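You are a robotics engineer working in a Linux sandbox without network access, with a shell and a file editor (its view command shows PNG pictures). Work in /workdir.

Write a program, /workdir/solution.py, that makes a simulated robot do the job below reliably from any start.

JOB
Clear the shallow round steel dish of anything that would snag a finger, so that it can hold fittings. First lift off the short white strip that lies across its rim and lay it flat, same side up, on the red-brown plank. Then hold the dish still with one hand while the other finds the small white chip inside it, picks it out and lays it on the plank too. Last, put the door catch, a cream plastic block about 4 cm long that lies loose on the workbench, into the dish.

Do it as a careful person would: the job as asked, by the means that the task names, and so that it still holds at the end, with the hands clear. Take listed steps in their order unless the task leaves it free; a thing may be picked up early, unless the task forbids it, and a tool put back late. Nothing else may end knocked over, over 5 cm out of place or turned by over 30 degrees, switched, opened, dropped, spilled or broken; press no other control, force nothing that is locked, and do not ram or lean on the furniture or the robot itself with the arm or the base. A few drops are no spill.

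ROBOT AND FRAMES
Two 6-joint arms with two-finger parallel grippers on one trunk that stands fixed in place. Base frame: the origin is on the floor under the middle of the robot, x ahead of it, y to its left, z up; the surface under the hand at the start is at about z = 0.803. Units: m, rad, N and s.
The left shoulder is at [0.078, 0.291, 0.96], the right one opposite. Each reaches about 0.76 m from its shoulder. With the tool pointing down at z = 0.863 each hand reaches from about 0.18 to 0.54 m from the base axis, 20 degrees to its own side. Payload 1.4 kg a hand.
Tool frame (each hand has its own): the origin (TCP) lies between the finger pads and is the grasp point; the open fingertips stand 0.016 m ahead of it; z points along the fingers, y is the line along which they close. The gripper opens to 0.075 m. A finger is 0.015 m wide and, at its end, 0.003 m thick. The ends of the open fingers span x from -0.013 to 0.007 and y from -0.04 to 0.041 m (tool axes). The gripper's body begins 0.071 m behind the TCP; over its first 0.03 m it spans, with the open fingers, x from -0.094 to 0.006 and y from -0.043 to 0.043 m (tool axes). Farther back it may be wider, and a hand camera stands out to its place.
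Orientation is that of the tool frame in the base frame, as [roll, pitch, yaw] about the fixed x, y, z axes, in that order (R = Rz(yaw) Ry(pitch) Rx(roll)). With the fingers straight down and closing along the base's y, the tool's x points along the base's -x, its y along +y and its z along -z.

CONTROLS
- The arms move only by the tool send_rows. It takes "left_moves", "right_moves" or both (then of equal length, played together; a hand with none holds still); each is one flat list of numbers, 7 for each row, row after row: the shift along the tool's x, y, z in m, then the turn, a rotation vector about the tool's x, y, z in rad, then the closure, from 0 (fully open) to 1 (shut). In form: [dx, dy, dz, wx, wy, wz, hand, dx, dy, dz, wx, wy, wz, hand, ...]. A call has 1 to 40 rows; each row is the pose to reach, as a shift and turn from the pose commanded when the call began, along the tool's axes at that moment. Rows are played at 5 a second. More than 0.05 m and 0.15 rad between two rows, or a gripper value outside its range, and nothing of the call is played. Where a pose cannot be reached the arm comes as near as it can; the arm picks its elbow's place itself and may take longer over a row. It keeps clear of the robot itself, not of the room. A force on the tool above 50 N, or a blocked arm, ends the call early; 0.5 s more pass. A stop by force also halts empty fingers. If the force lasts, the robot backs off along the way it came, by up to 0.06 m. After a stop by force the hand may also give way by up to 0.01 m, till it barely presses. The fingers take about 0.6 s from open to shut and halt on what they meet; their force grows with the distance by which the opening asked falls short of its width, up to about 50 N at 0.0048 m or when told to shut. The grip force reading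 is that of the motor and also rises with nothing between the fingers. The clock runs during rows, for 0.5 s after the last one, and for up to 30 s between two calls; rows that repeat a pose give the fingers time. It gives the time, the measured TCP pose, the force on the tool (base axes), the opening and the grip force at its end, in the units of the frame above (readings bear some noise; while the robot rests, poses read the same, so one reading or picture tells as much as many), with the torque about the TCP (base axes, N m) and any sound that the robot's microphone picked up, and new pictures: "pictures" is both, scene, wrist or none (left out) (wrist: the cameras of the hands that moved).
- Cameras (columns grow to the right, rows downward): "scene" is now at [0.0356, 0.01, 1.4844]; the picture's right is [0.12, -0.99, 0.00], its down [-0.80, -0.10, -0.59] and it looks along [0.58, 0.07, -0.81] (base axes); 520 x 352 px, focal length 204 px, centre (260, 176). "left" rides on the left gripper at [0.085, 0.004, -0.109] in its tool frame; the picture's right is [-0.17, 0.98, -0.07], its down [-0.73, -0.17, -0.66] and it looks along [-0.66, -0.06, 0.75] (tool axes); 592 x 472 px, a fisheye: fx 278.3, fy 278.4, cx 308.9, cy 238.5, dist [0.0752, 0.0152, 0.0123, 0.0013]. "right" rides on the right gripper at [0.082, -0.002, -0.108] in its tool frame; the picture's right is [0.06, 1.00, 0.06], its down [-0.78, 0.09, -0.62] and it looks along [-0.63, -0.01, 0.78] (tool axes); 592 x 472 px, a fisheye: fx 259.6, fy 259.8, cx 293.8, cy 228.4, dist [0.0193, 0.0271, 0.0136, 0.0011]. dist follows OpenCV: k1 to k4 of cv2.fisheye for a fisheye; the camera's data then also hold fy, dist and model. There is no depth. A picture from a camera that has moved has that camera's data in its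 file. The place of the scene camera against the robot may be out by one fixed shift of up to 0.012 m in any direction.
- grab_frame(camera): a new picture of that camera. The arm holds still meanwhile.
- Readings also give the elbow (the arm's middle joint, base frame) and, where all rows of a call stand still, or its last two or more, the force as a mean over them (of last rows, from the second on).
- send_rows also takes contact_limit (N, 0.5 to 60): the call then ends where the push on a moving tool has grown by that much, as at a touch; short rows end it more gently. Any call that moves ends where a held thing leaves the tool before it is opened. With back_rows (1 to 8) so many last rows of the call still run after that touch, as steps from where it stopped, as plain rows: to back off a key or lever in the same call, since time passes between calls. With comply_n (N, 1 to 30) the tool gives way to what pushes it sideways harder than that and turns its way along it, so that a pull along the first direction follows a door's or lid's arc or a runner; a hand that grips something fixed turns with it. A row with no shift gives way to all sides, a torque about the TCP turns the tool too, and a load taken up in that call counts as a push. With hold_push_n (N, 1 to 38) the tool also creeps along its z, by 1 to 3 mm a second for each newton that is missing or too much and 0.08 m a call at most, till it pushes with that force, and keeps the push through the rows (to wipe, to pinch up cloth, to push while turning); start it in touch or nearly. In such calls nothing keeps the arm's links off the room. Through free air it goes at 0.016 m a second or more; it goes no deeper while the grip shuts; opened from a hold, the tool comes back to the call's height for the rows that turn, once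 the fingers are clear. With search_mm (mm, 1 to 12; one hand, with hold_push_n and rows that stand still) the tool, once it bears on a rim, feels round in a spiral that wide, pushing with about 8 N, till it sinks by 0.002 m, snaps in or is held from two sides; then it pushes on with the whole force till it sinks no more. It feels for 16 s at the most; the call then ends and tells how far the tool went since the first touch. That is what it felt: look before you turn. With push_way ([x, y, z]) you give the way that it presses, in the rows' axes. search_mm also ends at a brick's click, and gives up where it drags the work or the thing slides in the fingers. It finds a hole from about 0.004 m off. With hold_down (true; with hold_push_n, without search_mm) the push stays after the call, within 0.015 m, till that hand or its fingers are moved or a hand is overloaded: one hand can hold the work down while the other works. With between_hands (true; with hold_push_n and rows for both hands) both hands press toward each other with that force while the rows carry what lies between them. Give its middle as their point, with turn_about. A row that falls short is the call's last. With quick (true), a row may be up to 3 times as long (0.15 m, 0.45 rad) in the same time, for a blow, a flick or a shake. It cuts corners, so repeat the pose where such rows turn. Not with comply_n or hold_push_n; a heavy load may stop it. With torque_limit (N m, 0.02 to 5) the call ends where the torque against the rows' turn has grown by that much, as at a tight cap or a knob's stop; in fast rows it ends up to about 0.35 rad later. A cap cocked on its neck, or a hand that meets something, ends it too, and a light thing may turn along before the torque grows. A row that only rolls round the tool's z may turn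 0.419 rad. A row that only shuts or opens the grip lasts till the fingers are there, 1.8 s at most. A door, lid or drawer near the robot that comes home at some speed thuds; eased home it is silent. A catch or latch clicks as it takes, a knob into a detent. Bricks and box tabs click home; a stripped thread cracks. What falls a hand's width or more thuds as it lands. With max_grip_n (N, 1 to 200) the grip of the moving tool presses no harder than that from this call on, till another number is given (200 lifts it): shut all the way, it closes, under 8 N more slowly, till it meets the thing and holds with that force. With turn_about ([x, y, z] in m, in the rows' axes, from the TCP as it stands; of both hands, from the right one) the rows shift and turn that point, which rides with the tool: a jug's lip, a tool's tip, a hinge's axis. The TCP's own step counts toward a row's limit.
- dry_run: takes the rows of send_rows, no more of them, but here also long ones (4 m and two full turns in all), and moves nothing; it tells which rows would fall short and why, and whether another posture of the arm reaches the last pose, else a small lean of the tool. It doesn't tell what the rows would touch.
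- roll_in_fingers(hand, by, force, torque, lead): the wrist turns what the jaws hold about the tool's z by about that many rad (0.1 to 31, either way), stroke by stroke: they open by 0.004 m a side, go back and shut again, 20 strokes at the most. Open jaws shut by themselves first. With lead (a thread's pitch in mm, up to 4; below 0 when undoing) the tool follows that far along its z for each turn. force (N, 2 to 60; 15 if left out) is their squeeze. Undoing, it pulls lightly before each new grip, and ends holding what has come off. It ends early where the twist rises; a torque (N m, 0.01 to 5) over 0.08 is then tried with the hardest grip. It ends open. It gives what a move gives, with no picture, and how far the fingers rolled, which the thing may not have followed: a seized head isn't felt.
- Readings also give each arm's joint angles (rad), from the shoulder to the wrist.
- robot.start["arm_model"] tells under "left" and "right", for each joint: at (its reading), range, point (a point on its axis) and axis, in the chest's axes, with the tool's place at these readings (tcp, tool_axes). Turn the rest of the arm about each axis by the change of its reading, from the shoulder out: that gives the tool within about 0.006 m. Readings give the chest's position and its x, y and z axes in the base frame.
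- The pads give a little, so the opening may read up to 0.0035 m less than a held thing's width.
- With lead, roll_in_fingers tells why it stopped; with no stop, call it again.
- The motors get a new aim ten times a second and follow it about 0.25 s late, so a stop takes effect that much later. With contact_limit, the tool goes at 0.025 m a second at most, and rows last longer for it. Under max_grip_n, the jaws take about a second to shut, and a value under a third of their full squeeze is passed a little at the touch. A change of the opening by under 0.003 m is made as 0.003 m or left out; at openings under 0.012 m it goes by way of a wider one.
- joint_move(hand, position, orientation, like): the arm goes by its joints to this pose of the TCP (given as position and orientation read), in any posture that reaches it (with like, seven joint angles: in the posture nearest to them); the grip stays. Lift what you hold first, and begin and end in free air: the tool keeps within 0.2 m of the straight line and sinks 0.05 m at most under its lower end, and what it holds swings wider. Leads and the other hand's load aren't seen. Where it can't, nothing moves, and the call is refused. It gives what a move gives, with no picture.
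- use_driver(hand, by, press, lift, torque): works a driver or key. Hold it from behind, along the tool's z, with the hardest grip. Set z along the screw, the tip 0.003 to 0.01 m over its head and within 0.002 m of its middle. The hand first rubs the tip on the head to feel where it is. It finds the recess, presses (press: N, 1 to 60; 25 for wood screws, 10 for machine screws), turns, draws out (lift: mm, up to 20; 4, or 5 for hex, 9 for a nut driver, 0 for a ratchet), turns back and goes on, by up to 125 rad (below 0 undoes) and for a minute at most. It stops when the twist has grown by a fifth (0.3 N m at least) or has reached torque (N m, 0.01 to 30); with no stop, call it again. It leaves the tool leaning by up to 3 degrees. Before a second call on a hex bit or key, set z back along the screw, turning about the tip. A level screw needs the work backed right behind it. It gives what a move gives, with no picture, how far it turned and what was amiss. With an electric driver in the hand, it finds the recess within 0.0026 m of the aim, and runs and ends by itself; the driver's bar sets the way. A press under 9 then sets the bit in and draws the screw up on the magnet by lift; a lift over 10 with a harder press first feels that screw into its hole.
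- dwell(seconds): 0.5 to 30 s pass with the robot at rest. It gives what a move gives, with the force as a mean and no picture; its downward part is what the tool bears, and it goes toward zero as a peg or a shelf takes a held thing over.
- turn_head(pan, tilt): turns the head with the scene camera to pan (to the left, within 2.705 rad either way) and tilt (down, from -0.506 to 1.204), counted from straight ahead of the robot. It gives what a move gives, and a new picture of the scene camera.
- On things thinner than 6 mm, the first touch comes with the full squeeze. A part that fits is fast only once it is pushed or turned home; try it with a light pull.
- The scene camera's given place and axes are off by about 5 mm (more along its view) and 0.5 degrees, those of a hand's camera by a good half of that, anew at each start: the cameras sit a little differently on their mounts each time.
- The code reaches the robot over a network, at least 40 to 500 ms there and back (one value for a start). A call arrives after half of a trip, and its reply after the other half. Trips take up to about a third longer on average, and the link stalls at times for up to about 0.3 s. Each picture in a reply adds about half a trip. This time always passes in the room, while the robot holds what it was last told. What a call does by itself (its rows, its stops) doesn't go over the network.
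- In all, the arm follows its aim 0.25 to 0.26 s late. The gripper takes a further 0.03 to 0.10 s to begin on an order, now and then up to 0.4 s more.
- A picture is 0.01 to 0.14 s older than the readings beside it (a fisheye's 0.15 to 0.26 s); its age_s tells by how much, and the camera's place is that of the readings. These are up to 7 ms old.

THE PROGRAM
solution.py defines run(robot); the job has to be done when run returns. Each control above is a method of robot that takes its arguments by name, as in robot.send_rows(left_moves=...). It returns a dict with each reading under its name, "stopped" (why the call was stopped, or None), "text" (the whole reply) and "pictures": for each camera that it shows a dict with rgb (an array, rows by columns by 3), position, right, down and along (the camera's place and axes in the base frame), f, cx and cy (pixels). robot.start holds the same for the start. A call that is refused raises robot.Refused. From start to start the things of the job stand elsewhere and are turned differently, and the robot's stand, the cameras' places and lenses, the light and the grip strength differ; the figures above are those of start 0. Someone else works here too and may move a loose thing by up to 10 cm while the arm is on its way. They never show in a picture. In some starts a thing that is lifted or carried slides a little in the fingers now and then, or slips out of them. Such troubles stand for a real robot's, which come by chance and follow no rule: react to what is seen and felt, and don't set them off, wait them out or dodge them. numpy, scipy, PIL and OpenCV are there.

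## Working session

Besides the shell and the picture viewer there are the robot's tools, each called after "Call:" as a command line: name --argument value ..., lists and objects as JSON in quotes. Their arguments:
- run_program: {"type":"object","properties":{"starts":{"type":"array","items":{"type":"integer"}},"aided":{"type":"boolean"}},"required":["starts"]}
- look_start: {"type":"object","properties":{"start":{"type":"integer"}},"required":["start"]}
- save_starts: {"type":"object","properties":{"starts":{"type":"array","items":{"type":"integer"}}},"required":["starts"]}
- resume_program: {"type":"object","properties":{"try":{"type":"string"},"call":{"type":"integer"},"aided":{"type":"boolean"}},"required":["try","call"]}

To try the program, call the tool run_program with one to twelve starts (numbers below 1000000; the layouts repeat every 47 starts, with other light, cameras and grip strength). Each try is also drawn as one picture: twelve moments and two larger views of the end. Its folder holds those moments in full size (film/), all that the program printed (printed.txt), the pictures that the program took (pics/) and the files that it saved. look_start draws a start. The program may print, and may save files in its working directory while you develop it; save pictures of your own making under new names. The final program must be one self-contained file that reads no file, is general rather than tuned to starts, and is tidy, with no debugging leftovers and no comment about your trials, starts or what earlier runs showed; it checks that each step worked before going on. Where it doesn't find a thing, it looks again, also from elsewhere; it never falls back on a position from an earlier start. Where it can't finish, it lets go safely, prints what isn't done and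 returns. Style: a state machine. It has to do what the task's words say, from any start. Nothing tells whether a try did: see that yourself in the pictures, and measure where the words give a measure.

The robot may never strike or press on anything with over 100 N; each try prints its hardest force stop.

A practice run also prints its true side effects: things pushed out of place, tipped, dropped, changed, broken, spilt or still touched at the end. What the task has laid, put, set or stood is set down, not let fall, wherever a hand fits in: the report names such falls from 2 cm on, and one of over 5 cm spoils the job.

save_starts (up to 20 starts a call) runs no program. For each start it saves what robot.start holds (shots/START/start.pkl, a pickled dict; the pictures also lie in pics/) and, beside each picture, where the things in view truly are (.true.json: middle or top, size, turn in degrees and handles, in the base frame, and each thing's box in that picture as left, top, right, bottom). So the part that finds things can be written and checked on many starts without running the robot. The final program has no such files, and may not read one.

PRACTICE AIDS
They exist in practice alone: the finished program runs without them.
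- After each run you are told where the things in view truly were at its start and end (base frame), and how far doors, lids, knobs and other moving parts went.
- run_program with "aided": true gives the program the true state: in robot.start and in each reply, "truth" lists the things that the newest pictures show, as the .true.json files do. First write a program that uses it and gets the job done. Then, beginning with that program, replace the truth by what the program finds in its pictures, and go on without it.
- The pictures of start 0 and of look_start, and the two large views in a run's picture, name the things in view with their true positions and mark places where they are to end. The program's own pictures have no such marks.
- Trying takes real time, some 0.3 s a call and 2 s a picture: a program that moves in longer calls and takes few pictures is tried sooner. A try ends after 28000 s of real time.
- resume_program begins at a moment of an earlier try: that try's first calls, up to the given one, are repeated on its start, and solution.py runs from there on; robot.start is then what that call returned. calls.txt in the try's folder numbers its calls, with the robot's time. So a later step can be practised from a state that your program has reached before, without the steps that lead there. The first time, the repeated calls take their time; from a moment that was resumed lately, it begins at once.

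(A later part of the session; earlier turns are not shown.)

```bash
cd /workdir && sed -n '/== survey/,$p' runs/009_start7/dev.txt | cut -c1-230 | head -260
```

```text
== survey None call 34 cpu 5
      cand [6] plank 0.89 [ 541. -236.] 37 f0 | 0.24 [ 529. -406.] 137 f0 | 0.24 [ 610. -342.] 113 f0 | 0.21 [574. -36.] 122 f0 | 0.31 [ 447. -459.] 93 f0
   #35 move r to [ 492.3 -210.7] h 152.0 ang [ 47.5  -0.  -15. ] err [-0.3  0.9 -1.1] [ 0.3  0.1 -0.1] F [6.1, 2.1, 1.4] w 75.0 t 88
   #36 pic right ties 89 bench 793.0 play [0.03, -0.01, -0.01, 0.01, -0.15, 0.15]
      cand [36] plank 0.82 [ 538. -243.] 38 f0 | 0.34 [ 506. -268.] 38 f0
   #37 move r to [ 501. -265.] h 154.2 ang [46.7 10.   0. ] err [ 0.2 -0.6 -1. ] [-0.2 -0.1  0.3] F [-6.8, -0.4, -2.0] w 75.0 t 91
   #38 pic right ties 129 bench 793.0 play [0.0, -0.07, -0.04, -0.03, -0.2, 0.02]
      cand [38] plank 0.80 [ 539. -245.] 38 f0 | 0.77 [ 537. -247.] 38 f0
   FOUND plank xy [ 538.  -245.1] yaw 38.2 size [372.   94.4  17.7] foot 0.0 slope 0.00  ERR [ 5.  -8.1] yaw 0.2
      cand [6] dish 0.83 [625.  56.] 0 f0 | 0.16 [289. 241.] 0 f0 | 0.20 [ 330. -474.] -0 f0 | 0.25 [ 330. -373.] 0 f0 | 0.09 [282. 368.] 0 f0
   #39 move r to [535.9  60.7] h 106.7 ang [132.2  -0.  -30. ] err [ 0.8 -3.4  2.5] [-0.2  0.  -0.6] F [-2.1, -1.8, 0.3] w 75.0 t 96
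   #40 pic right ties 95 bench 792.7 play [-0.06, 0.07, 0.04, -0.02, 0.3, -0.17]
      cand [40] dish 0.85 [629.  56.] -0 f0 | 0.06 [581.  26.] -0 f0
   #41 move r to [579.7  25.4] h 95.6 ang [132.  -0. -30.] err [-1.5  1.6 -0.3] [-0.3 -0.1  0.1] F [-7.8, -4.3, -1.8] w 75.0 t 99
   #42 pic right ties 103 bench 792.6 play [0.0, -0.01, 0.0, 0.04, 0.16, -0.17]
      cand [42] dish 0.81 [629.  55.] 0 f0 | 0.81 [629.  55.] -0 f0
   FOUND dish xy [629.1  55.8] yaw -0.0 size [128.  128.   35.5] foot 0.0 slope 0.00  ERR [10.1 -1.2] yaw -3.0
== locate strip call 42 cpu 6
      cand [42] dish 0.81 [629.  55.] 0 f0 | 0.12 [598.  24.] 0 f0
      cand [40] dish 0.86 [629.  56.] 0 f0 | 0.86 [629.  56.] -0 f0
   FOUND dish xy [629.1  55.8] yaw -0.0 size [128.  128.   35.5] foot 0.0 slope 0.00  ERR [10.1 -1.2] yaw -3.0
      cand [42] strip 1.00 [629.  57.] 93 f35 | 0.24 [628.  80.] 93 f35
      cand [40] strip 0.96 [629.  54.] 93 f35 | 0.96 [629.  54.] 93 f35
   FOUND strip xy [629.3  56.5] yaw 93.3 size [171.1  19.8   6. ] foot 35.5 slope 0.00  ERR [10.3 -0.5] yaw 0.3
== take strip call 42 cpu 6
   #43 move r to [627.5  25.3] h 68.3 ang [ 78.3  51.  -12. ] err [-2.4 -0.9 -6.4] [-0.3  0.9 -0. ] F [0.9, 0.6, -1.5] w 42.0 t 104
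   #44 pic right ties 28 bench 793.0 play [-0.04, 0.03, 0.01, -0.06, 0.18, -0.05]
      still strip True before 0.88 1.00 after 0.89 1.00 shift [-1.6 -0.7]
   #45 move r to [626.2  25.6] h 56.3 ang [ 78.3  51.  -12. ] err [-1.  -2.1 -2. ] [ 0.1  0.6 -0.2] F [4.0, 1.4, -1.1] w 42.0 t 107
   #48 settle r to [626.2  25.6] h 56.3 ang [ 78.3  51.  -12. ] err [1.  0.6 0.1] [ 0.4 -0.4  0.1] F [4.5, 1.0, -0.8] w 42.0 t 111
   #56 settle r to [626.2  25.6] h 28.8 ang [ 78.3  51.  -12. ] err [-0.5 -2.  -4.7] [-0.1  0.3  0.2] F [-1.6, 0.6, -1.1] w 42.0 t 125
      TRUTH strip [0.624, 0.058, 0.839] 78.0 tilt 11 [0.834, 0.844] 
   #57 grip r [0.0, 25.0] w 18.9 gf 22.2 F [3.3, 1.1, -0.6] at [627.2  23.9 838.1]
== carry strip call 57 cpu 7
      TRUTH strip [0.626, 0.058, 0.871] 78.0 tilt 11 [0.866, 0.875] 
   #58 move r to [627.2  23.9] h 54.6 ang [ 78.4  51.  -12. ] err [1.5 0.1 7. ] [ 0.2 -0.6  0. ] F [-3.3, -0.6, -1.5] w 18.9 t 131
      TRUTH strip [0.622, 0.056, 0.86] 78.0 tilt 11 [0.854, 0.865] 
   #59 settle r to [627.2  23.9] h 54.6 ang [ 78.4  51.  -12. ] err [-1.7 -1.2 -4.4] [-0.1  0.2 -0. ] F [-3.3, -1.4, -1.4] w 18.9 t 133
      TRUTH strip [0.502, -0.257, 0.862] 38.0 tilt 10 [0.858, 0.867] 
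   #60 move r to [ 488.4 -282. ] h 54.6 ang [ 38.2  51.  -12. ] err [-1.4  1.8 -0.6] [0.4 0.2 0.4] F [3.4, 0.5, -1.4] w 18.9 t 139
   #61 pic right ties 37 bench 793.0 play [0.02, -0.01, -0.01, -0.05, -0.33, 0.06]
      still plank True before 0.73 0.47 after 0.78 0.47 shift [-0.   0.1]
== set_down strip call 61 cpu 7
      TRUTH strip [0.503, -0.261, 0.836] 37.0 tilt 11 [0.831, 0.842] 
   #62 move r to [ 488.4 -282. ] h 30.3 ang [ 38.2  51.  -12. ] err [-1.1 -0.4 -1.4] [ 0.1  0.3 -0. ] F [0.2, 0.0, 1.9] w 18.9 t 142
      TRUTH strip [0.503, -0.261, 0.827] 37.0 tilt 11 [0.822, 0.832] 
      TRUTH strip [0.506, -0.262, 0.828] 37.0 tilt 11 [0.823, 0.832] 
      TRUTH strip [0.51, -0.261, 0.828] 38.0 tilt 12 [0.822, 0.834] 
      TRUTH plank [0.535, -0.237, 0.804] -142.0 tilt 0 [0.796, 0.812] 
   #65 touch r to [ 488.4 -282. ] h 20.3 ang [ 38.2  51.  -12. ] err [ 6.3 -1.3 -1.4] [-0.1 -1.7  0. ] F [-1.7, 0.5, 4.4] w 18.9 t 146
      TRUTH strip [0.511, -0.262, 0.815] 38.0 tilt 0 [0.812, 0.818] 
      TRUTH plank [0.534, -0.236, 0.804] -142.0 tilt 0 [0.796, 0.812] 
   #66 grip r [0.0309] w 30.9 gf 0.0 F [-0.7, -0.1, 3.6] at [ 496.9 -284.   829. ]
   #67 move r to [ 496.9 -284. ] h 67.6 ang [ 37.8  52.9 -13.6] err [ 0.2 -0.  -1. ] [-0.1 -0.1  0.1] F [0.9, 0.3, -2.4] w 30.9 t 151
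== locate strip call 67 cpu 7
   #68 move r to [ 467.3 -206.1] h 167.2 ang [106.5  -0.  -15. ] err [-0.1 -2.6 -0.1] [ 0.  -0.1 -0.4] F [-1.9, -1.2, -2.5] w 75.0 t 156
   #69 pic right ties 123 bench 792.9 play [0.04, -0.01, 0.02, 0.12, -0.12, 0.11]
      cand [69] plank 0.97 [ 547. -238.] 38 f0 | 0.30 [ 489. -283.] 38 f0
   #70 move r to [ 509.7 -293.1] h 146.5 ang [107.2  10.  -15. ] err [-0.6  0.8 -1.7] [-0.4 -0.1  0. ] F [-4.9, 1.0, -1.9] w 75.0 t 159
   #71 pic right ties 144 bench 792.9 play [0.0, -0.01, -0.0, 0.01, -0.25, -0.01]
      cand [71] plank 0.48 [ 548. -239.] 39 f0 | 0.49 [ 548. -239.] 39 f0
      cand [71] plank 0.48 [ 548. -239.] 39 f0 | 0.24 [ 500. -277.] 38 f0 | 0.20 [ 491. -108.] 130 f0
      cand [71] plank 0.48 [ 548. -239.] 39 f0 | 0.27 [ 514. -265.] 38 f0
   #72 move r to [ 330. -290.] h 178.8 ang [-0. 15.  0.] err [ 1.3 -2.3  0.1] [-0.1 -0.2 -0. ] F [3.8, 0.9, 2.2] w 75.0 t 165
   #73 move r to [ 170. -500.] h 189.0 ang [-55.  10.   0.] err [-0.4  0.9 -1.1] [0.1 0.1 0.4] F [0.4, 0.9, 0.2] w 75.0 t 169
   #74 pic scene ties 0 bench 792.9 
      cand [74] plank 0.98 [ 544. -238.] 39 f0 | 0.21 [ 534. -409.] 137 f0 | 0.33 [ 555. -175.] 68 f0 | 0.21 [552. 160.] 2 f0 | 0.25 [ 598. -349.] 112 f0
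      cand [71] plank 0.48 [ 548. -239.] 39 f0 | 0.27 [ 515. -265.] 38 f0
   #75 move r to [ 330. -290.] h 178.8 ang [-0. 15.  0.] err [-1.  -2.5 -1.9] [ 0.   0.4 -0.4] F [-3.2, -1.0, -1.7] w 75.0 t 174
   #76 move r to [ 539.7 -270.4] h 160.5 ang [-45.9  -0.   30. ] err [-0.5 -0.1 -2.3] [-0.2  0.1  0. ] F [-3.0, 1.2, -0.9] w 75.0 t 178
   #77 pic right ties 94 bench 792.8 play [-0.02, -0.07, -0.04, -0.01, -0.14, 0.06]
      cand [77] plank 0.27 [ 595. -199.] 38 f0 | 0.26 [ 517. -202.] 42 f0
   #78 move r to [ 396.9 -282. ] h 160.0 ang [-40.  -0.   0.] err [ 0.7 -1.8 -1.8] [ 0.2 -0.3 -0.3] F [4.5, -1.7, 0.3] w 75.0 t 181
   #79 pic right ties 151 bench 792.9 play [-0.02, 0.04, 0.0, -0.14, -0.14, 0.12]
      cand [79] plank 0.67 [ 539. -227.] 32 f0 | 0.32 [ 497. -272.] 39 f0 | 0.20 [ 532. -422.] 132 f0
      cand [77] plank 1.00 [ 547. -238.] 39 f0 | 0.25 [ 517. -201.] 43 f0
   #80 move r to [ 514.1 -233.1] h 158.1 ang [-72.7   0.   15. ] err [ 0.2 -2.2 -2.3] [-0.2  0.1 -0.2] F [-1.0, -0.3, -0.1] w 75.0 t 185
   #81 pic right ties 100 bench 792.9 play [-0.04, -0.04, -0.01, 0.07, -0.02, 0.05]
      cand [81] plank 1.00 [ 546. -235.] 39 f0 | 1.00 [ 546. -235.] 39 f0
   FOUND plank xy [ 547.4 -237.2] yaw 38.8 size [353.5  94.9  17.7] foot 0.0 slope 0.00  ERR [13.4 -1.2] yaw 0.8
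      cand [81] strip 1.00 [ 524. -261.] 39 f18 | 0.29 [ 484. -293.] 39 f18
   #82 move r to [ 516.2 -325.5] h 140.9 ang [-75.2  -0.   15. ] err [-1.2  2.1 -1.8] [-0.3  0.3  0.4] F [-1.4, 0.9, 1.0] w 75.0 t 188
   #83 pic right ties 120 bench 793.0 play [0.0, -0.03, -0.02, -0.05, -0.15, -0.04]
      cand [83] strip 1.00 [ 524. -262.] 39 f18 | 1.00 [ 524. -262.] 39 f18
   FOUND strip xy [ 524.2 -261.9] yaw 38.8 size [170.4  20.2   6. ] foot 17.7 slope 0.00  ERR [13.2  0.1] yaw 0.8
== hold_dish chip call 83 cpu 10
   #84 move r to [ 330. -290.] h 178.7 ang [-0. 15.  0.] err [-0.1 -2.2 -0.9] [-0.1 -0.2 -0.7] F [3.5, -0.5, 2.2] w 75.0 t 193
   #85 move l to [330. 290.] h 178.7 ang [-0. 15.  0.] err [-0.   0.6 -1.1] [0.  0.1 0.2] F [-0.8, 1.8, -0.3] w 75.0 t 197
   #86 move l to [561.8  71.7] h 112.4 ang [-103.2   -0.    30. ] err [ 0.9 -0.1 -1.1] [-0.1  0.2  0. ] F [-5.0, 4.3, -1.1] w 75.0 t 203
   #87 pic left ties 113 bench 792.9 play [-0.02, -0.01, -0.0, -0.03, -0.02, -0.06]
      cand [87] dish 1.00 [628.  58.] 0 f0 | 0.04 [595.  25.] 0 f0
   #88 move l to [554.3  10. ] h 98.2 ang [-103.1   -0.    30. ] err [-0.9  0.1 -0.7] [ 0.   0.4 -0.1] F [-6.3, 4.8, -1.4] w 75.0 t 206
   #89 pic left ties 107 bench 793.1 play [-0.01, 0.02, -0.0, -0.04, 0.09, -0.29]
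      cand [89] dish 0.98 [628.  58.] -0 f0 | 0.98 [628.  58.] -0 f0
   FOUND dish xy [627.9  58.2] yaw -0.0 size [128.5 128.5  35.6] foot 0.0 slope 0.00  ERR [8.9 1.2] yaw -3.0
   #90 move l to [602.8 129.5] h 80.1 ang [ 13.  15. -30.] err [-1.2 -3.   0.2] [-0.3 -0.1 -0.1] F [6.1, -0.8, 0.8] w 29.4 t 212
   #91 pic left ties 95 bench 793.0 play [-0.04, -0.1, -0.06, -0.1, 0.1, -0.12]
      still dish True before 0.93 1.00 after 0.99 1.00 shift [-1.8  1.8]
   #92 move l to [602.4 131.1] h 39.4 ang [ 13.  15. -30.] err [-1.6 -1.9  0.8] [-0.1 -0.1 -0. ] F [-0.4, -1.4, 1.9] w 29.4 t 215
   #93 settle l to [602.4 131.1] h 39.4 ang [ 13.  15. -30.] err [-1.6  0.6 -3.8] [0.  0.6 0. ] F [-5.1, 1.1, -0.9] w 29.4 t 217
   #95 settle l to [610.4 122. ] h 21.0 ang [ 13.  15. -30.] err [ 0.1  1.2 -1.2] [ 0.  -0.1 -0.2] F [1.6, 0.6, 1.2] w 29.4 t 221
   #96 grip l [0.0135] w 13.4 gf 0.1 F [1.1, 0.5, 1.2] at [610.6 122.9 828.7]
      TRUTH dish [0.618, 0.059, 0.813] 93.0 tilt 0 [0.795, 0.83] 
      TRUTH chip [0.619, 0.035, 0.801] 93.0 tilt 0 [0.799, 0.802] 
   #97 grip l [0.0085] w 8.7 gf 0.0 F [-4.9, 0.6, 1.0] at [610.6 122.8 828.7]
      TRUTH dish [0.616, 0.064, 0.813] 92.0 tilt 0 [0.795, 0.83] 
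      TRUTH chip [0.617, 0.04, 0.801] 91.0 tilt 0 [0.799, 0.802] 
   #98 grip l [0.005] w 5.4 gf 0.0 F [-2.1, 1.3, -0.1] at [610.3 122.9 826.5]
      TRUTH dish [0.616, 0.063, 0.813] 91.0 tilt 0 [0.795, 0.831] 
      TRUTH chip [0.617, 0.039, 0.801] 91.0 tilt 0 [0.799, 0.802] 
   #99 grip l [0.0015] w 2.7 gf 9.1 F [-3.0, 1.1, 0.2] at [610.  122.8 826.3]
== locate chip call 99 cpu 10
   #100 move r to [529.4  50.8] h 132.1 ang [132.2  -0.  -30. ] err [ 0.7 -1.4 -1.7] [-0.1  0.1 -0.1] F [-4.9, -4.2, -1.4] w 75.0 t 233
   #101 pic right ties 66 bench 793.0 play [-0.02, 0.07, 0.03, 0.01, 0.24, -0.1]
      cand [101] dish 0.85 [625.  62.] -0 f0 | 0.11 [602.  27.] -0 f0
   #102 move r to [573.3  13.9] h 120.2 ang [132.7  -0.  -30. ] err [-2.4  1.5 -2. ] [-0.3  0.3  0.2] F [-6.6, -4.4, -1.3] w 75.0 t 236
   #103 pic right ties 84 bench 793.0 play [-0.0, -0.01, 0.0, 0.09, 0.06, -0.14]
      cand [103] dish 0.75 [626.  62.] 0 f0 | 0.75 [626.  62.] 0 f0
   FOUND dish xy [625.6  62.1] yaw -0.0 size [127.7 127.7  35.4] foot 0.0 slope 0.00  ERR [ 9.6 -0.9] yaw -1.0
      cand [103] chip 1.00 [627.  40.] 3 f4 | 0.74 [605.  32.] 58 f4
      cand [101] chip 1.00 [627.  40.] 1 f4 | 0.29 [638.  29.] 22 f4
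   FOUND chip xy [627.4  39.6] yaw 1.8 size [18.1 18.1  3. ] foot 4.0 slope 0.00  ERR [10.4  0.6] yaw 0.8
== take chip call 103 cpu 11
   #104 move r to [617.9  38.5] h 59.9 ang [ 6.8 45.   0. ] err [-4.3 -3.7 -3.2] [0.4 0.2 0.2] F [3.2, 1.0, 1.5] w 24.0 t 243
   #105 pic right ties 0 bench 793.0 play [0.0, 0.0, 0.0, 0.0, 0.0, 0.0]
      still chip True before 0.01 0.57 after 1.00 0.53 shift [-4.1  4.1]
   #106 move r to [617.3  43. ] h 16.9 ang [ 6.8 45.   0. ] err [ 2.2 -3.  -2.2] [ 0.3 -0.1 -0.4] F [-5.7, -4.4, 0.4] w 24.0 t 246
   #111 settle r to [617.3  43. ] h 16.9 ang [ 6.8 45.   0. ] err [-1.   0.4  1.3] [-0.1 -0.1  0.1] F [-1.9, -0.8, -1.0] w 24.0 t 254
      TRUTH dish [0.615, 0.063, 0.813] 91.0 tilt 0 [0.795, 0.83] 
      TRUTH chip [0.612, 0.038, 0.801] 89.0 tilt 0 [0.799, 0.802] 
      TRUTH dish [0.615, 0.062, 0.813] 91.0 tilt 0 [0.795, 0.83] 
      TRUTH chip [0.609, 0.037, 0.801] 87.0 tilt 0 [0.799, 0.802] 
   #116 touch r to [617.3  43. ] h 4.0 ang [ 6.8 45.   0. ] err [ 3.7  1.3 -1.8] [ 0.5 -0.9 -0.2] F [0.5, 0.9, 1.5] w 24.0 t 263
      TRUTH chip [0.606, 0.036, 0.801] 79.0 tilt 0 [0.799, 0.802] 
   #117 grip r [0.0, 25.0] w 0.0 gf 0.1 F [-0.5, -0.1, 2.4] at [622.4  45.1 812.3]
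!! TROUBLE take Trouble('the chip is not in the fingers')
== recover chip call 117 cpu 11
      TRUTH dish [0.616, 0.062, 0.813] 91.0 tilt 0 [0.795, 0.831] 
   #118 move r to [622.4  45.1] h 59.9 ang [ 6.8 46.1  0.4] err [-6.7 -5.   6. ] [ 0.2 -0.3 -0. ] F [-2.1, -1.4, -0.4] w 0.0 t 269
== locate chip call 118 cpu 11
      TRUTH chip [0.606, 0.035, 0.801] 79.0 tilt 0 [0.799, 0.803] 
   #119 move r to [582.8  12.6] h 153.4 ang [-27.4  30.   30. ] err [ 0.2  1.  -1.8] [ 0.1 -0.  -0.1] F [5.2, 4.8, 1.4] w 74.5 t 272
   #120 pic right ties 69 bench 793.0 play [0.01, -0.01, -0.01, -0.03, 0.23, -0.28]
      cand [120] dish 0.95 [625.  62.] 0 f0 | 0.11 [587.  33.] 0 f0
      TRUTH chip [0.606, 0.036, 0.801] 79.0 tilt 0 [0.799, 0.802] 
   #121 move r to [619.2 -29.2] h 106.4 ang [-47.3   0.   45. ] err [-1.5  0.  -1.8] [-0.   0.5 -0.4] F [0.3, 0.8, 1.9] w 74.5 t 276
   #122 pic right ties 56 bench 792.3 play [-0.05, -0.11, -0.04, 0.02, 0.14, -0.21]
      cand [122] dish 0.93 [625.  62.] 0 f0 | 0.93 [625.  62.] 0 f0
   FOUND dish xy [625.1  62.5] yaw 0.0 size [128.6 128.6  35.6] foot 0.0 slope 0.00  ERR [9.1 0.5] yaw -1.0
   #123 move r to [615.3 -28.1] h 89.5 ang [-68.8  -0.   30. ] err [ 1.3 -2.3 -2.4] [ 0.3  0.  -0.3] F [-1.6, -1.5, 0.6] w 74.5 t 280
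   #124 pic right ties 81 bench 792.1 play [-0.02, -0.08, -0.03, 0.05, 0.25, -0.04]
      cand [124] chip 1.00 [617.  37.] 80 f4 | 0.30 [597.  43.] 57 f4
   #125 move r to [578.7  -3.4] h 101.7 ang [-68.9  20.   30. ] err [-0.   0.5  1.5] [ 0.7 -0.1 -0.1] F [-5.5, -3.9, -1.5] w 74.5 t 283
   #126 pic right ties 100 bench 792.1 play [-0.0, 0.0, 0.0, 0.02, 0.19, -0.12]
      cand [126] chip 0.25 [616.  32.] 80 f4 | 0.12 [618.  47.] -2 f4
      cand [126] chip 0.35 [637.  10.] 6 f0 | 0.35 [599.  43.] 37 f0 | 0.30 [698.   3.] 33 f0
   #127 move r to [613.5 -61.6] h 89.5 ang [-71.5  -0.   30. ] err [-0.8  2.5  1. ] [ 0.2 -0.4  0.4] F [-1.0, -0.5, 0.6] w 74.5 t 286
   #128 pic right ties 95 bench 791.9 play [-0.02, -0.07, -0.03, 0.03, 0.2, -0.1]
      cand [128] chip 1.00 [617.  36.] 81 f4 | 0.32 [629.  11.] 6 f4
      TRUTH dish [0.615, 0.062, 0.813] 91.0 tilt 0 [0.795, 0.831] 
   #129 move r to [569.6  18.3] h 103.7 ang [-68.9  -0.   30. ] err [ 1.6 -2.9  0.6] [ 0.3  0.1 -0.6] F [-1.4, -2.5, -1.0] w 74.5 t 289
   #130 pic right ties 86 bench 792.0 play [-0.03, 0.02, 0.01, 0.07, 0.25, -0.14]
      cand [130] chip 0.25 [616.  32.] 79 f4 | 0.17 [628.  26.] 87 f4
   #131 move r to [629.6 -78.8] h 95.1 ang [-74.6   0.   45. ] err [-2.8  2.2 -3.2] [-0.4  0.3  0.2] F [4.9, 2.3, -0.5] w 74.5 t 292
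   #132 pic right ties 87 bench 792.1 play [0.01, 0.01, -0.01, -0.04, 0.08, -0.06]
      cand [132] chip 0.35 [705.  38.] 52 f0 | 0.29 [695.  28.] 43 f0
   #133 move r to [582.3 -31.5] h 89.6 ang [-67.4   0.   30. ] err [ 1.4 -4.3 -2.3] [-0.  -0.2 -0.3] F [-6.0, -3.2, 0.6] w 74.5 t 295
   #134 pic right ties 110 bench 792.0 play [-0.08, -0.02, -0.0, 0.03, 0.18, -0.11]
      cand [134] chip 1.00 [617.  36.] 80 f4 | 0.31 [594.  33.] 66 f4
   #135 move r to [578.6  -3.6] h 101.8 ang [-68.9  20.   30. ] err [-0.3  0.3 -0.8] [0.7 0.  0.1] F [-5.1, -4.6, -1.7] w 74.5 t 298
   #136 pic right ties 93 bench 791.9 play [-0.01, 0.03, 0.01, -0.06, 0.05, -0.07]
      cand [136] chip 0.25 [616.  32.] -11 f4 | 0.11 [619.  45.] -11 f4
      TRUTH dish [0.616, 0.062, 0.813] 91.0 tilt 0 [0.795, 0.831] 
   #137 move r to [ 330. -290.] h 179.8 ang [-0. 15.  0.] err [-0.1  1.7 -1.4] [ 0.1  0.  -0. ] F [2.2, 1.1, 0.8] w 74.5 t 304
      TRUTH chip [0.606, 0.035, 0.801] 79.0 tilt 0 [0.799, 0.803] 
   #138 move r to [ 170. -500.] h 190.0 ang [-55.  10.   0.] err [-0.1 -1.  -1.2] [-0.2 -0.1  0.2] F [1.5, -1.0, 0.8] w 74.5 t 308
   #139 pic scene ties 0 bench 791.9 
      cand [139] chip 0.91 [363. 165.] 42 f0 | 0.53 [510. 222.] 7 f0 | 0.58 [488. 213.] 6 f0 | 0.76 [ 392. -311.] 54 f0 | 0.38 [693.  19.] 3 f0
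   #140 move r to [ 330. -290.] h 179.8 ang [-0. 15.  0.] err [-1.4 -1.2 -2.6] [ 0.1  0.4 -0.7] F [-0.7, -1.4, -1.2] w 74.5 t 313
      TRUTH dish [0.615, 0.062, 0.813] 91.0 tilt 0 [0.795, 0.831] 
   #141 move r to [403.9 115.4] h 93.0 ang [-3.1 10.  30. ] err [ 1.  -0.7  0.4] [ 0.2 -0.1 -0.2] F [-0.7, -2.0, -0.1] w 74.5 t 318
   #142 pic right ties 87 bench 792.0 play [-0.04, 0.1, 0.07, 0.14, 0.38, -0.09]
      cand [142] chip 0.25 [367. 159.] 40 f0 | 0.28 [390. 144.] 69 f0
   #143 move r to [ 449.1 -345.8] h 61.7 ang [-41.9  -0.    0. ] err [1.1 3.1 0.2] [ 0.3 -0.4  0.4] F [4.0, -0.1, -0.3] w 74.5 t 325
   #144 pic right ties 36 bench 792.6 play [0.02, -0.02, -0.05, -0.11, -0.32, 0.16]
      cand [144] chip 0.31 [ 393. -313.] 38 f0 | 0.29 [ 413. -339.] 33 f0
      TRUTH dish [0.617, 0.08, 0.814] 89.0 tilt 2 [0.794, 0.834] 
      TRUTH chip [0.606, 0.053, 0.802] 77.0 tilt 2 [0.8, 0.804] 
   #145 move r to [443.9 180.5] h 97.2 ang [-29.8  10.   30. ] err [ 34.3 -50.2  -7.1] [-6.7 -1.5 -7.2] F [-3.9, -14.8, -0.9] w 74.0 t 331
   #146 pic right ties 71 bench 792.5 play [-0.11, 0.06, 0.03, -0.02, 0.95, -0.28]
      cand [146] chip 0.38 [515. 225.] 24 f0 | 0.38 [490. 213.] 22 f0
      TRUTH dish [0.603, 0.072, 0.815] 88.0 tilt 3 [0.793, 0.838] 
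      TRUTH chip [0.591, 0.045, 0.805] 75.0 tilt 3 [0.803, 0.807] 
   #147 move r to [431.4 173.1] h 118.7 ang [-10.8  20.   30. ] err [ 46.8 -50.9 -20.1] [-6.8 -2.7 -9.5] F [13.3, -1.3, -1.1] w 74.0 t 335
   #148 pic right ties 102 bench 792.4 play [-0.18, 0.13, 0.05, -0.07, 0.81, -0.14]
      cand [148] chip 0.39 [518. 231.] 21 f0 | 0.38 [492. 220.] 25 f0
      TRUTH dish [0.612, 0.062, 0.814] 90.0 tilt 1 [0.794, 0.834] 
      TRUTH chip [0.601, 0.035, 0.802] 78.0 tilt 1 [0.801, 0.804] 
   #149 move r to [659.  -81.6] h 95.2 ang [-53.2  -0.   45. ] err [-3.6  6.5 -0.9] [0.7 0.8 0.8] F [-1.4, 0.6, 0.7] w 74.5 t 339
   #150 pic right ties 69 bench 792.3 play [-0.01, -0.1, -0.05, -0.06, 0.02, -0.13]
      cand [150] chip 0.30 [685.  36.] 44 f0 | 0.46 [695.  44.] 64 f0
      TRUTH dish [0.612, 0.063, 0.814] 90.0 tilt 1 [0.794, 0.833] 
   #151 move r to [ 421.5 -354.3] h 176.1 ang [-80.  -0.   0.] err [-0.1 -0.9 -2.1] [ 0.1  0.1 -0.4] F [3.9, -1.5, 1.4] w 74.5 t 345
   #152 pic right ties 126 bench 792.2 play [-0.0, 0.04, 0.01, -0.01, -0.41, 0.08]
      cand [152] chip 0.40 [ 392. -314.] 38 f0 | 0.26 [ 442. -377.] 37 f0 | 0.42 [ 398. -277.] 7 f0
   #153 move r to [ 526.3 -362.2] h 173.7 ang [-80.  -0.  15.] err [-0.7 -2.6 -2.6] [ 0.   0.  -0.4] F [-4.7, 1.7, -1.5] w 74.5 t 348
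   #154 pic right ties 141 bench 792.2 play [0.02, -0.01, -0.01, -0.05, -0.36, 0.09]
      cand [154] chip 0.28 [ 584. -258.] 37 f0 | 0.26 [ 439. -376.] 38 f0 | 0.27 [ 573. -268.] 40 f0
      TRUTH chip [0.602, 0.035, 0.802] 78.0 tilt 1 [0.8, 0.804] 
   #155 move r to [ 425.  -202.7] h 176.1 ang [-76.2  -0.    0. ] err [ 1.  -2.2 -2. ] [-0.2 -0.2 -0.1] F [4.7, 0.8, 0.9] w 74.5 t 352
   #156 pic right ties 118 bench 792.1 play [-0.01, 0.01, 0.01, 0.05, -0.15, 0.11]
      cand [156] chip 0.39 [ 322. -134.] 51 f0 | 0.59 [ 294. -148.] 9 f0 | 0.58 [ 279. -147.] 16 f0
   #157 move r to [ 354.3 -190.8] h 85.5 ang [-67.  -0. -15.] err [ 0.8 -0.9 -1.6] [ 0.2  0.1 -0.1] F [0.8, -0.6, 0.7] w 74.5 t 355
   #158 pic right ties 59 bench 792.4 play [-0.06, 0.01, -0.02, -0.1, 0.03, 0.22]
      cand [158] chip 0.44 [ 299. -119.] 45 f0 | 0.49 [ 285. -127.] 34 f0
      cand [158] chip 0.44 [ 299. -119.] 46 f0 | 0.46 [ 285. -126.] 34 f0
      TRUTH chip [0.602, 0.036, 0.802] 78.0 tilt 1 [0.8, 0.804] 
   #159 move r to [ 523.2 -210.9] h 173.5 ang [-83.   0.  15.] err [-2.2  2.9 -3.6] [0.1 0.6 0.4] F [-5.2, 0.4, -1.8] w 74.5 t 359
   #160 pic right ties 136 bench 792.5 play [-0.0, -0.02, -0.01, 0.03, -0.12, 0.05]
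      cand [160] chip 0.38 [ 592. -261.] 37 f0 | 0.35 [ 563. -284.] 42 f0 | 0.34 [ 580. -270.] 39 f0
   #161 move r to [400.7 -66.6] h 173.6 ang [-58.6  -0.   15. ] err [ 0.9 -0.9 -2. ] [ 0.3  0.2 -0.2] F [3.6, 0.8, 0.6] w 74.5 t 363
   #162 pic right ties 81 bench 792.6 play [0.02, 0.03, 0.04, 0.2, 0.1, 0.01]
      cand [162] chip 0.38 [262. -30.] -16 f0 | 0.60 [345. -86.] 34 f0 | 0.44 [277. -57.] 50 f0
      cand [162] chip 0.59 [345. -86.] 33 f0 | 0.59 [371. -76.] 1 f0
   #163 move r to [ 380.1 -141.3] h 91.6 ang [-43.1  -0.   15. ] err [ 0.4  1.8 -1. ] [-0.   0.   0.2] F [3.9, 1.7, -0.2] w 74.5 t 366
   #164 pic right ties 103 bench 792.6 play [-0.02, 0.02, 0.03, 0.12, 0.22, -0.1]
      cand [164] chip 0.34 [351. -80.] 44 f0 | 0.46 [335. -82.] 31 f0
   #165 move r to [498.7 -81.6] h 160.6 ang [-68.5   0.   30. ] err [ 0.6 -1.3 -2.6] [ 0.2  0.3 -0.2] F [-2.5, -1.5, -0.8] w 74.5 t 370
   #166 pic right ties 98 bench 792.6 play [0.02, -0.01, 0.01, 0.09, -0.06, -0.05]
      cand [166] chip 1.00 [618.  38.] 79 f0 | 0.39 [640.  14.] 10 f0 | 0.51 [654.  21.] 34 f0
   #167 move r to [597.7 -37.7] h 89.6 ang [-68.7   0.   30. ] err [-0.1 -1.1 -2.2] [0.  0.3 0.1] F [-6.0, -3.0, -1.0] w 74.5 t 373
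   #168 pic right ties 107 bench 792.6 play [-0.02, -0.03, -0.03, -0.06, -0.0, -0.06]
      cand [168] chip 1.00 [614.  36.] 79 f4 | 0.23 [594.  44.] 40 f4
   #169 move r to [575.8  -3.6] h 101.7 ang [-68.8  20.   30. ] err [ 0.1 -1.4 -3. ] [ 0.   0.4 -0.2] F [-5.6, -4.8, -1.4] w 74.5 t 376
   #170 pic right ties 124 bench 792.6 play [0.02, 0.01, -0.01, -0.06, -0.01, -0.03]
      cand [170] chip 0.25 [614.  31.] -10 f4 | 0.11 [616.  44.] -14 f4
      TRUTH dish [0.613, 0.063, 0.814] 90.0 tilt 1 [0.795, 0.833] 
   #171 move r to [410.2  34.2] h 173.6 ang [-50.4  -0.   15. ] err [2.6 1.1 0.6] [ 0.3 -0.2 -0.2] F [2.9, 2.2, 0.5] w 74.5 t 380
   #172 pic right ties 104 bench 792.6 play [0.05, 0.0, 0.03, 0.2, 0.21, -0.05]
      cand [172] chip 0.38 [486. 217.] 24 f0 | 0.38 [510. 227.] 22 f0 | 0.55 [267.  41.] 75 f0
      cand [172] chip 0.56 [267.  41.] 77 f0 | 0.43 [278.  13.] 35 f0
   #173 move r to [281.8  43.4] h 79.7 ang [-41.2  -0.    0. ] err [ 1.1  0.1 -1. ] [-0.  -0.1 -0.4] F [2.7, 2.5, 0.1] w 74.5 t 384
   #174 pic right ties 54 bench 792.6 play [-0.02, 0.12, 0.1, 0.26, 0.27, 0.13]
      cand [174] chip 0.53 [277.  33.] 57 f0 | 0.43 [276.  47.] 25 f0
   #175 move r to [510.   12.2] h 160.7 ang [-60.8  -0.   30. ] err [-2.1  2.4 -2.1] [0.1 0.2 0.4] F [-1.4, -0.6, -0.7] w 74.5 t 388
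   #176 pic right ties 119 bench 792.6 play [0.06, -0.02, 0.0, 0.09, 0.17, -0.07]
      cand [176] chip 1.00 [618.  36.] 77 f0 | 0.32 [644.  14.] 23 f0 | 0.33 [596.  42.] 70 f0
   #177 move r to [597.6 -37.9] h 89.6 ang [-68.8  -0.   30. ] err [-0.  -1.  -1.7] [-0.4  0.1  0.1] F [-6.2, -2.6, -1.5] w 74.5 t 392
   #178 pic right ties 118 bench 792.6 play [0.01, -0.05, -0.02, 0.01, 0.11, -0.06]
      cand [178] chip 1.00 [614.  37.] 79 f4 | 0.34 [630.  11.] 9 f4
   #179 move r to [575.5  -3.4] h 101.8 ang [-68.7  20.   30. ] err [ 2.5 -3.1 -3.4] [ 0.2  0.2 -0.2] F [-5.8, -4.7, -0.5] w 74.5 t 395
   #180 pic right ties 161 bench 792.6 play [0.01, -0.0, -0.02, -0.08, -0.1, -0.09]
      cand [180] chip 0.25 [614.  32.] 79 f4 | 0.13 [616.  44.] -12 f4
!! TROUBLE locate Trouble('the chip was not found')
== recover chip call 180 cpu 22
== locate chip call 180 cpu 22
   #181 move r to [595.2 -15.8] h 144.1 ang [-67.3   0.   30. ] err [-2.1  1.8 -3.6] [-0.3  0.1  0.1] F [-6.3, -2.2, -1.6] w 74.5 t 398
   #182 pic right ties 113 bench 792.8 play [0.04, -0.07, -0.02, 0.08, 0.12, -0.08]
      cand [182] dish 1.00 [623.  63.] 0 f0 | 0.09 [592.  36.] -0 f0
   #183 move r to [617.4 -29.1] h 106.4 ang [-47.2  -0.   45. ] err [-0.5 -0.7 -4. ] [-0.1  0.5 -0.1] F [0.3, 0.6, 1.9] w 74.5 t 401
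```

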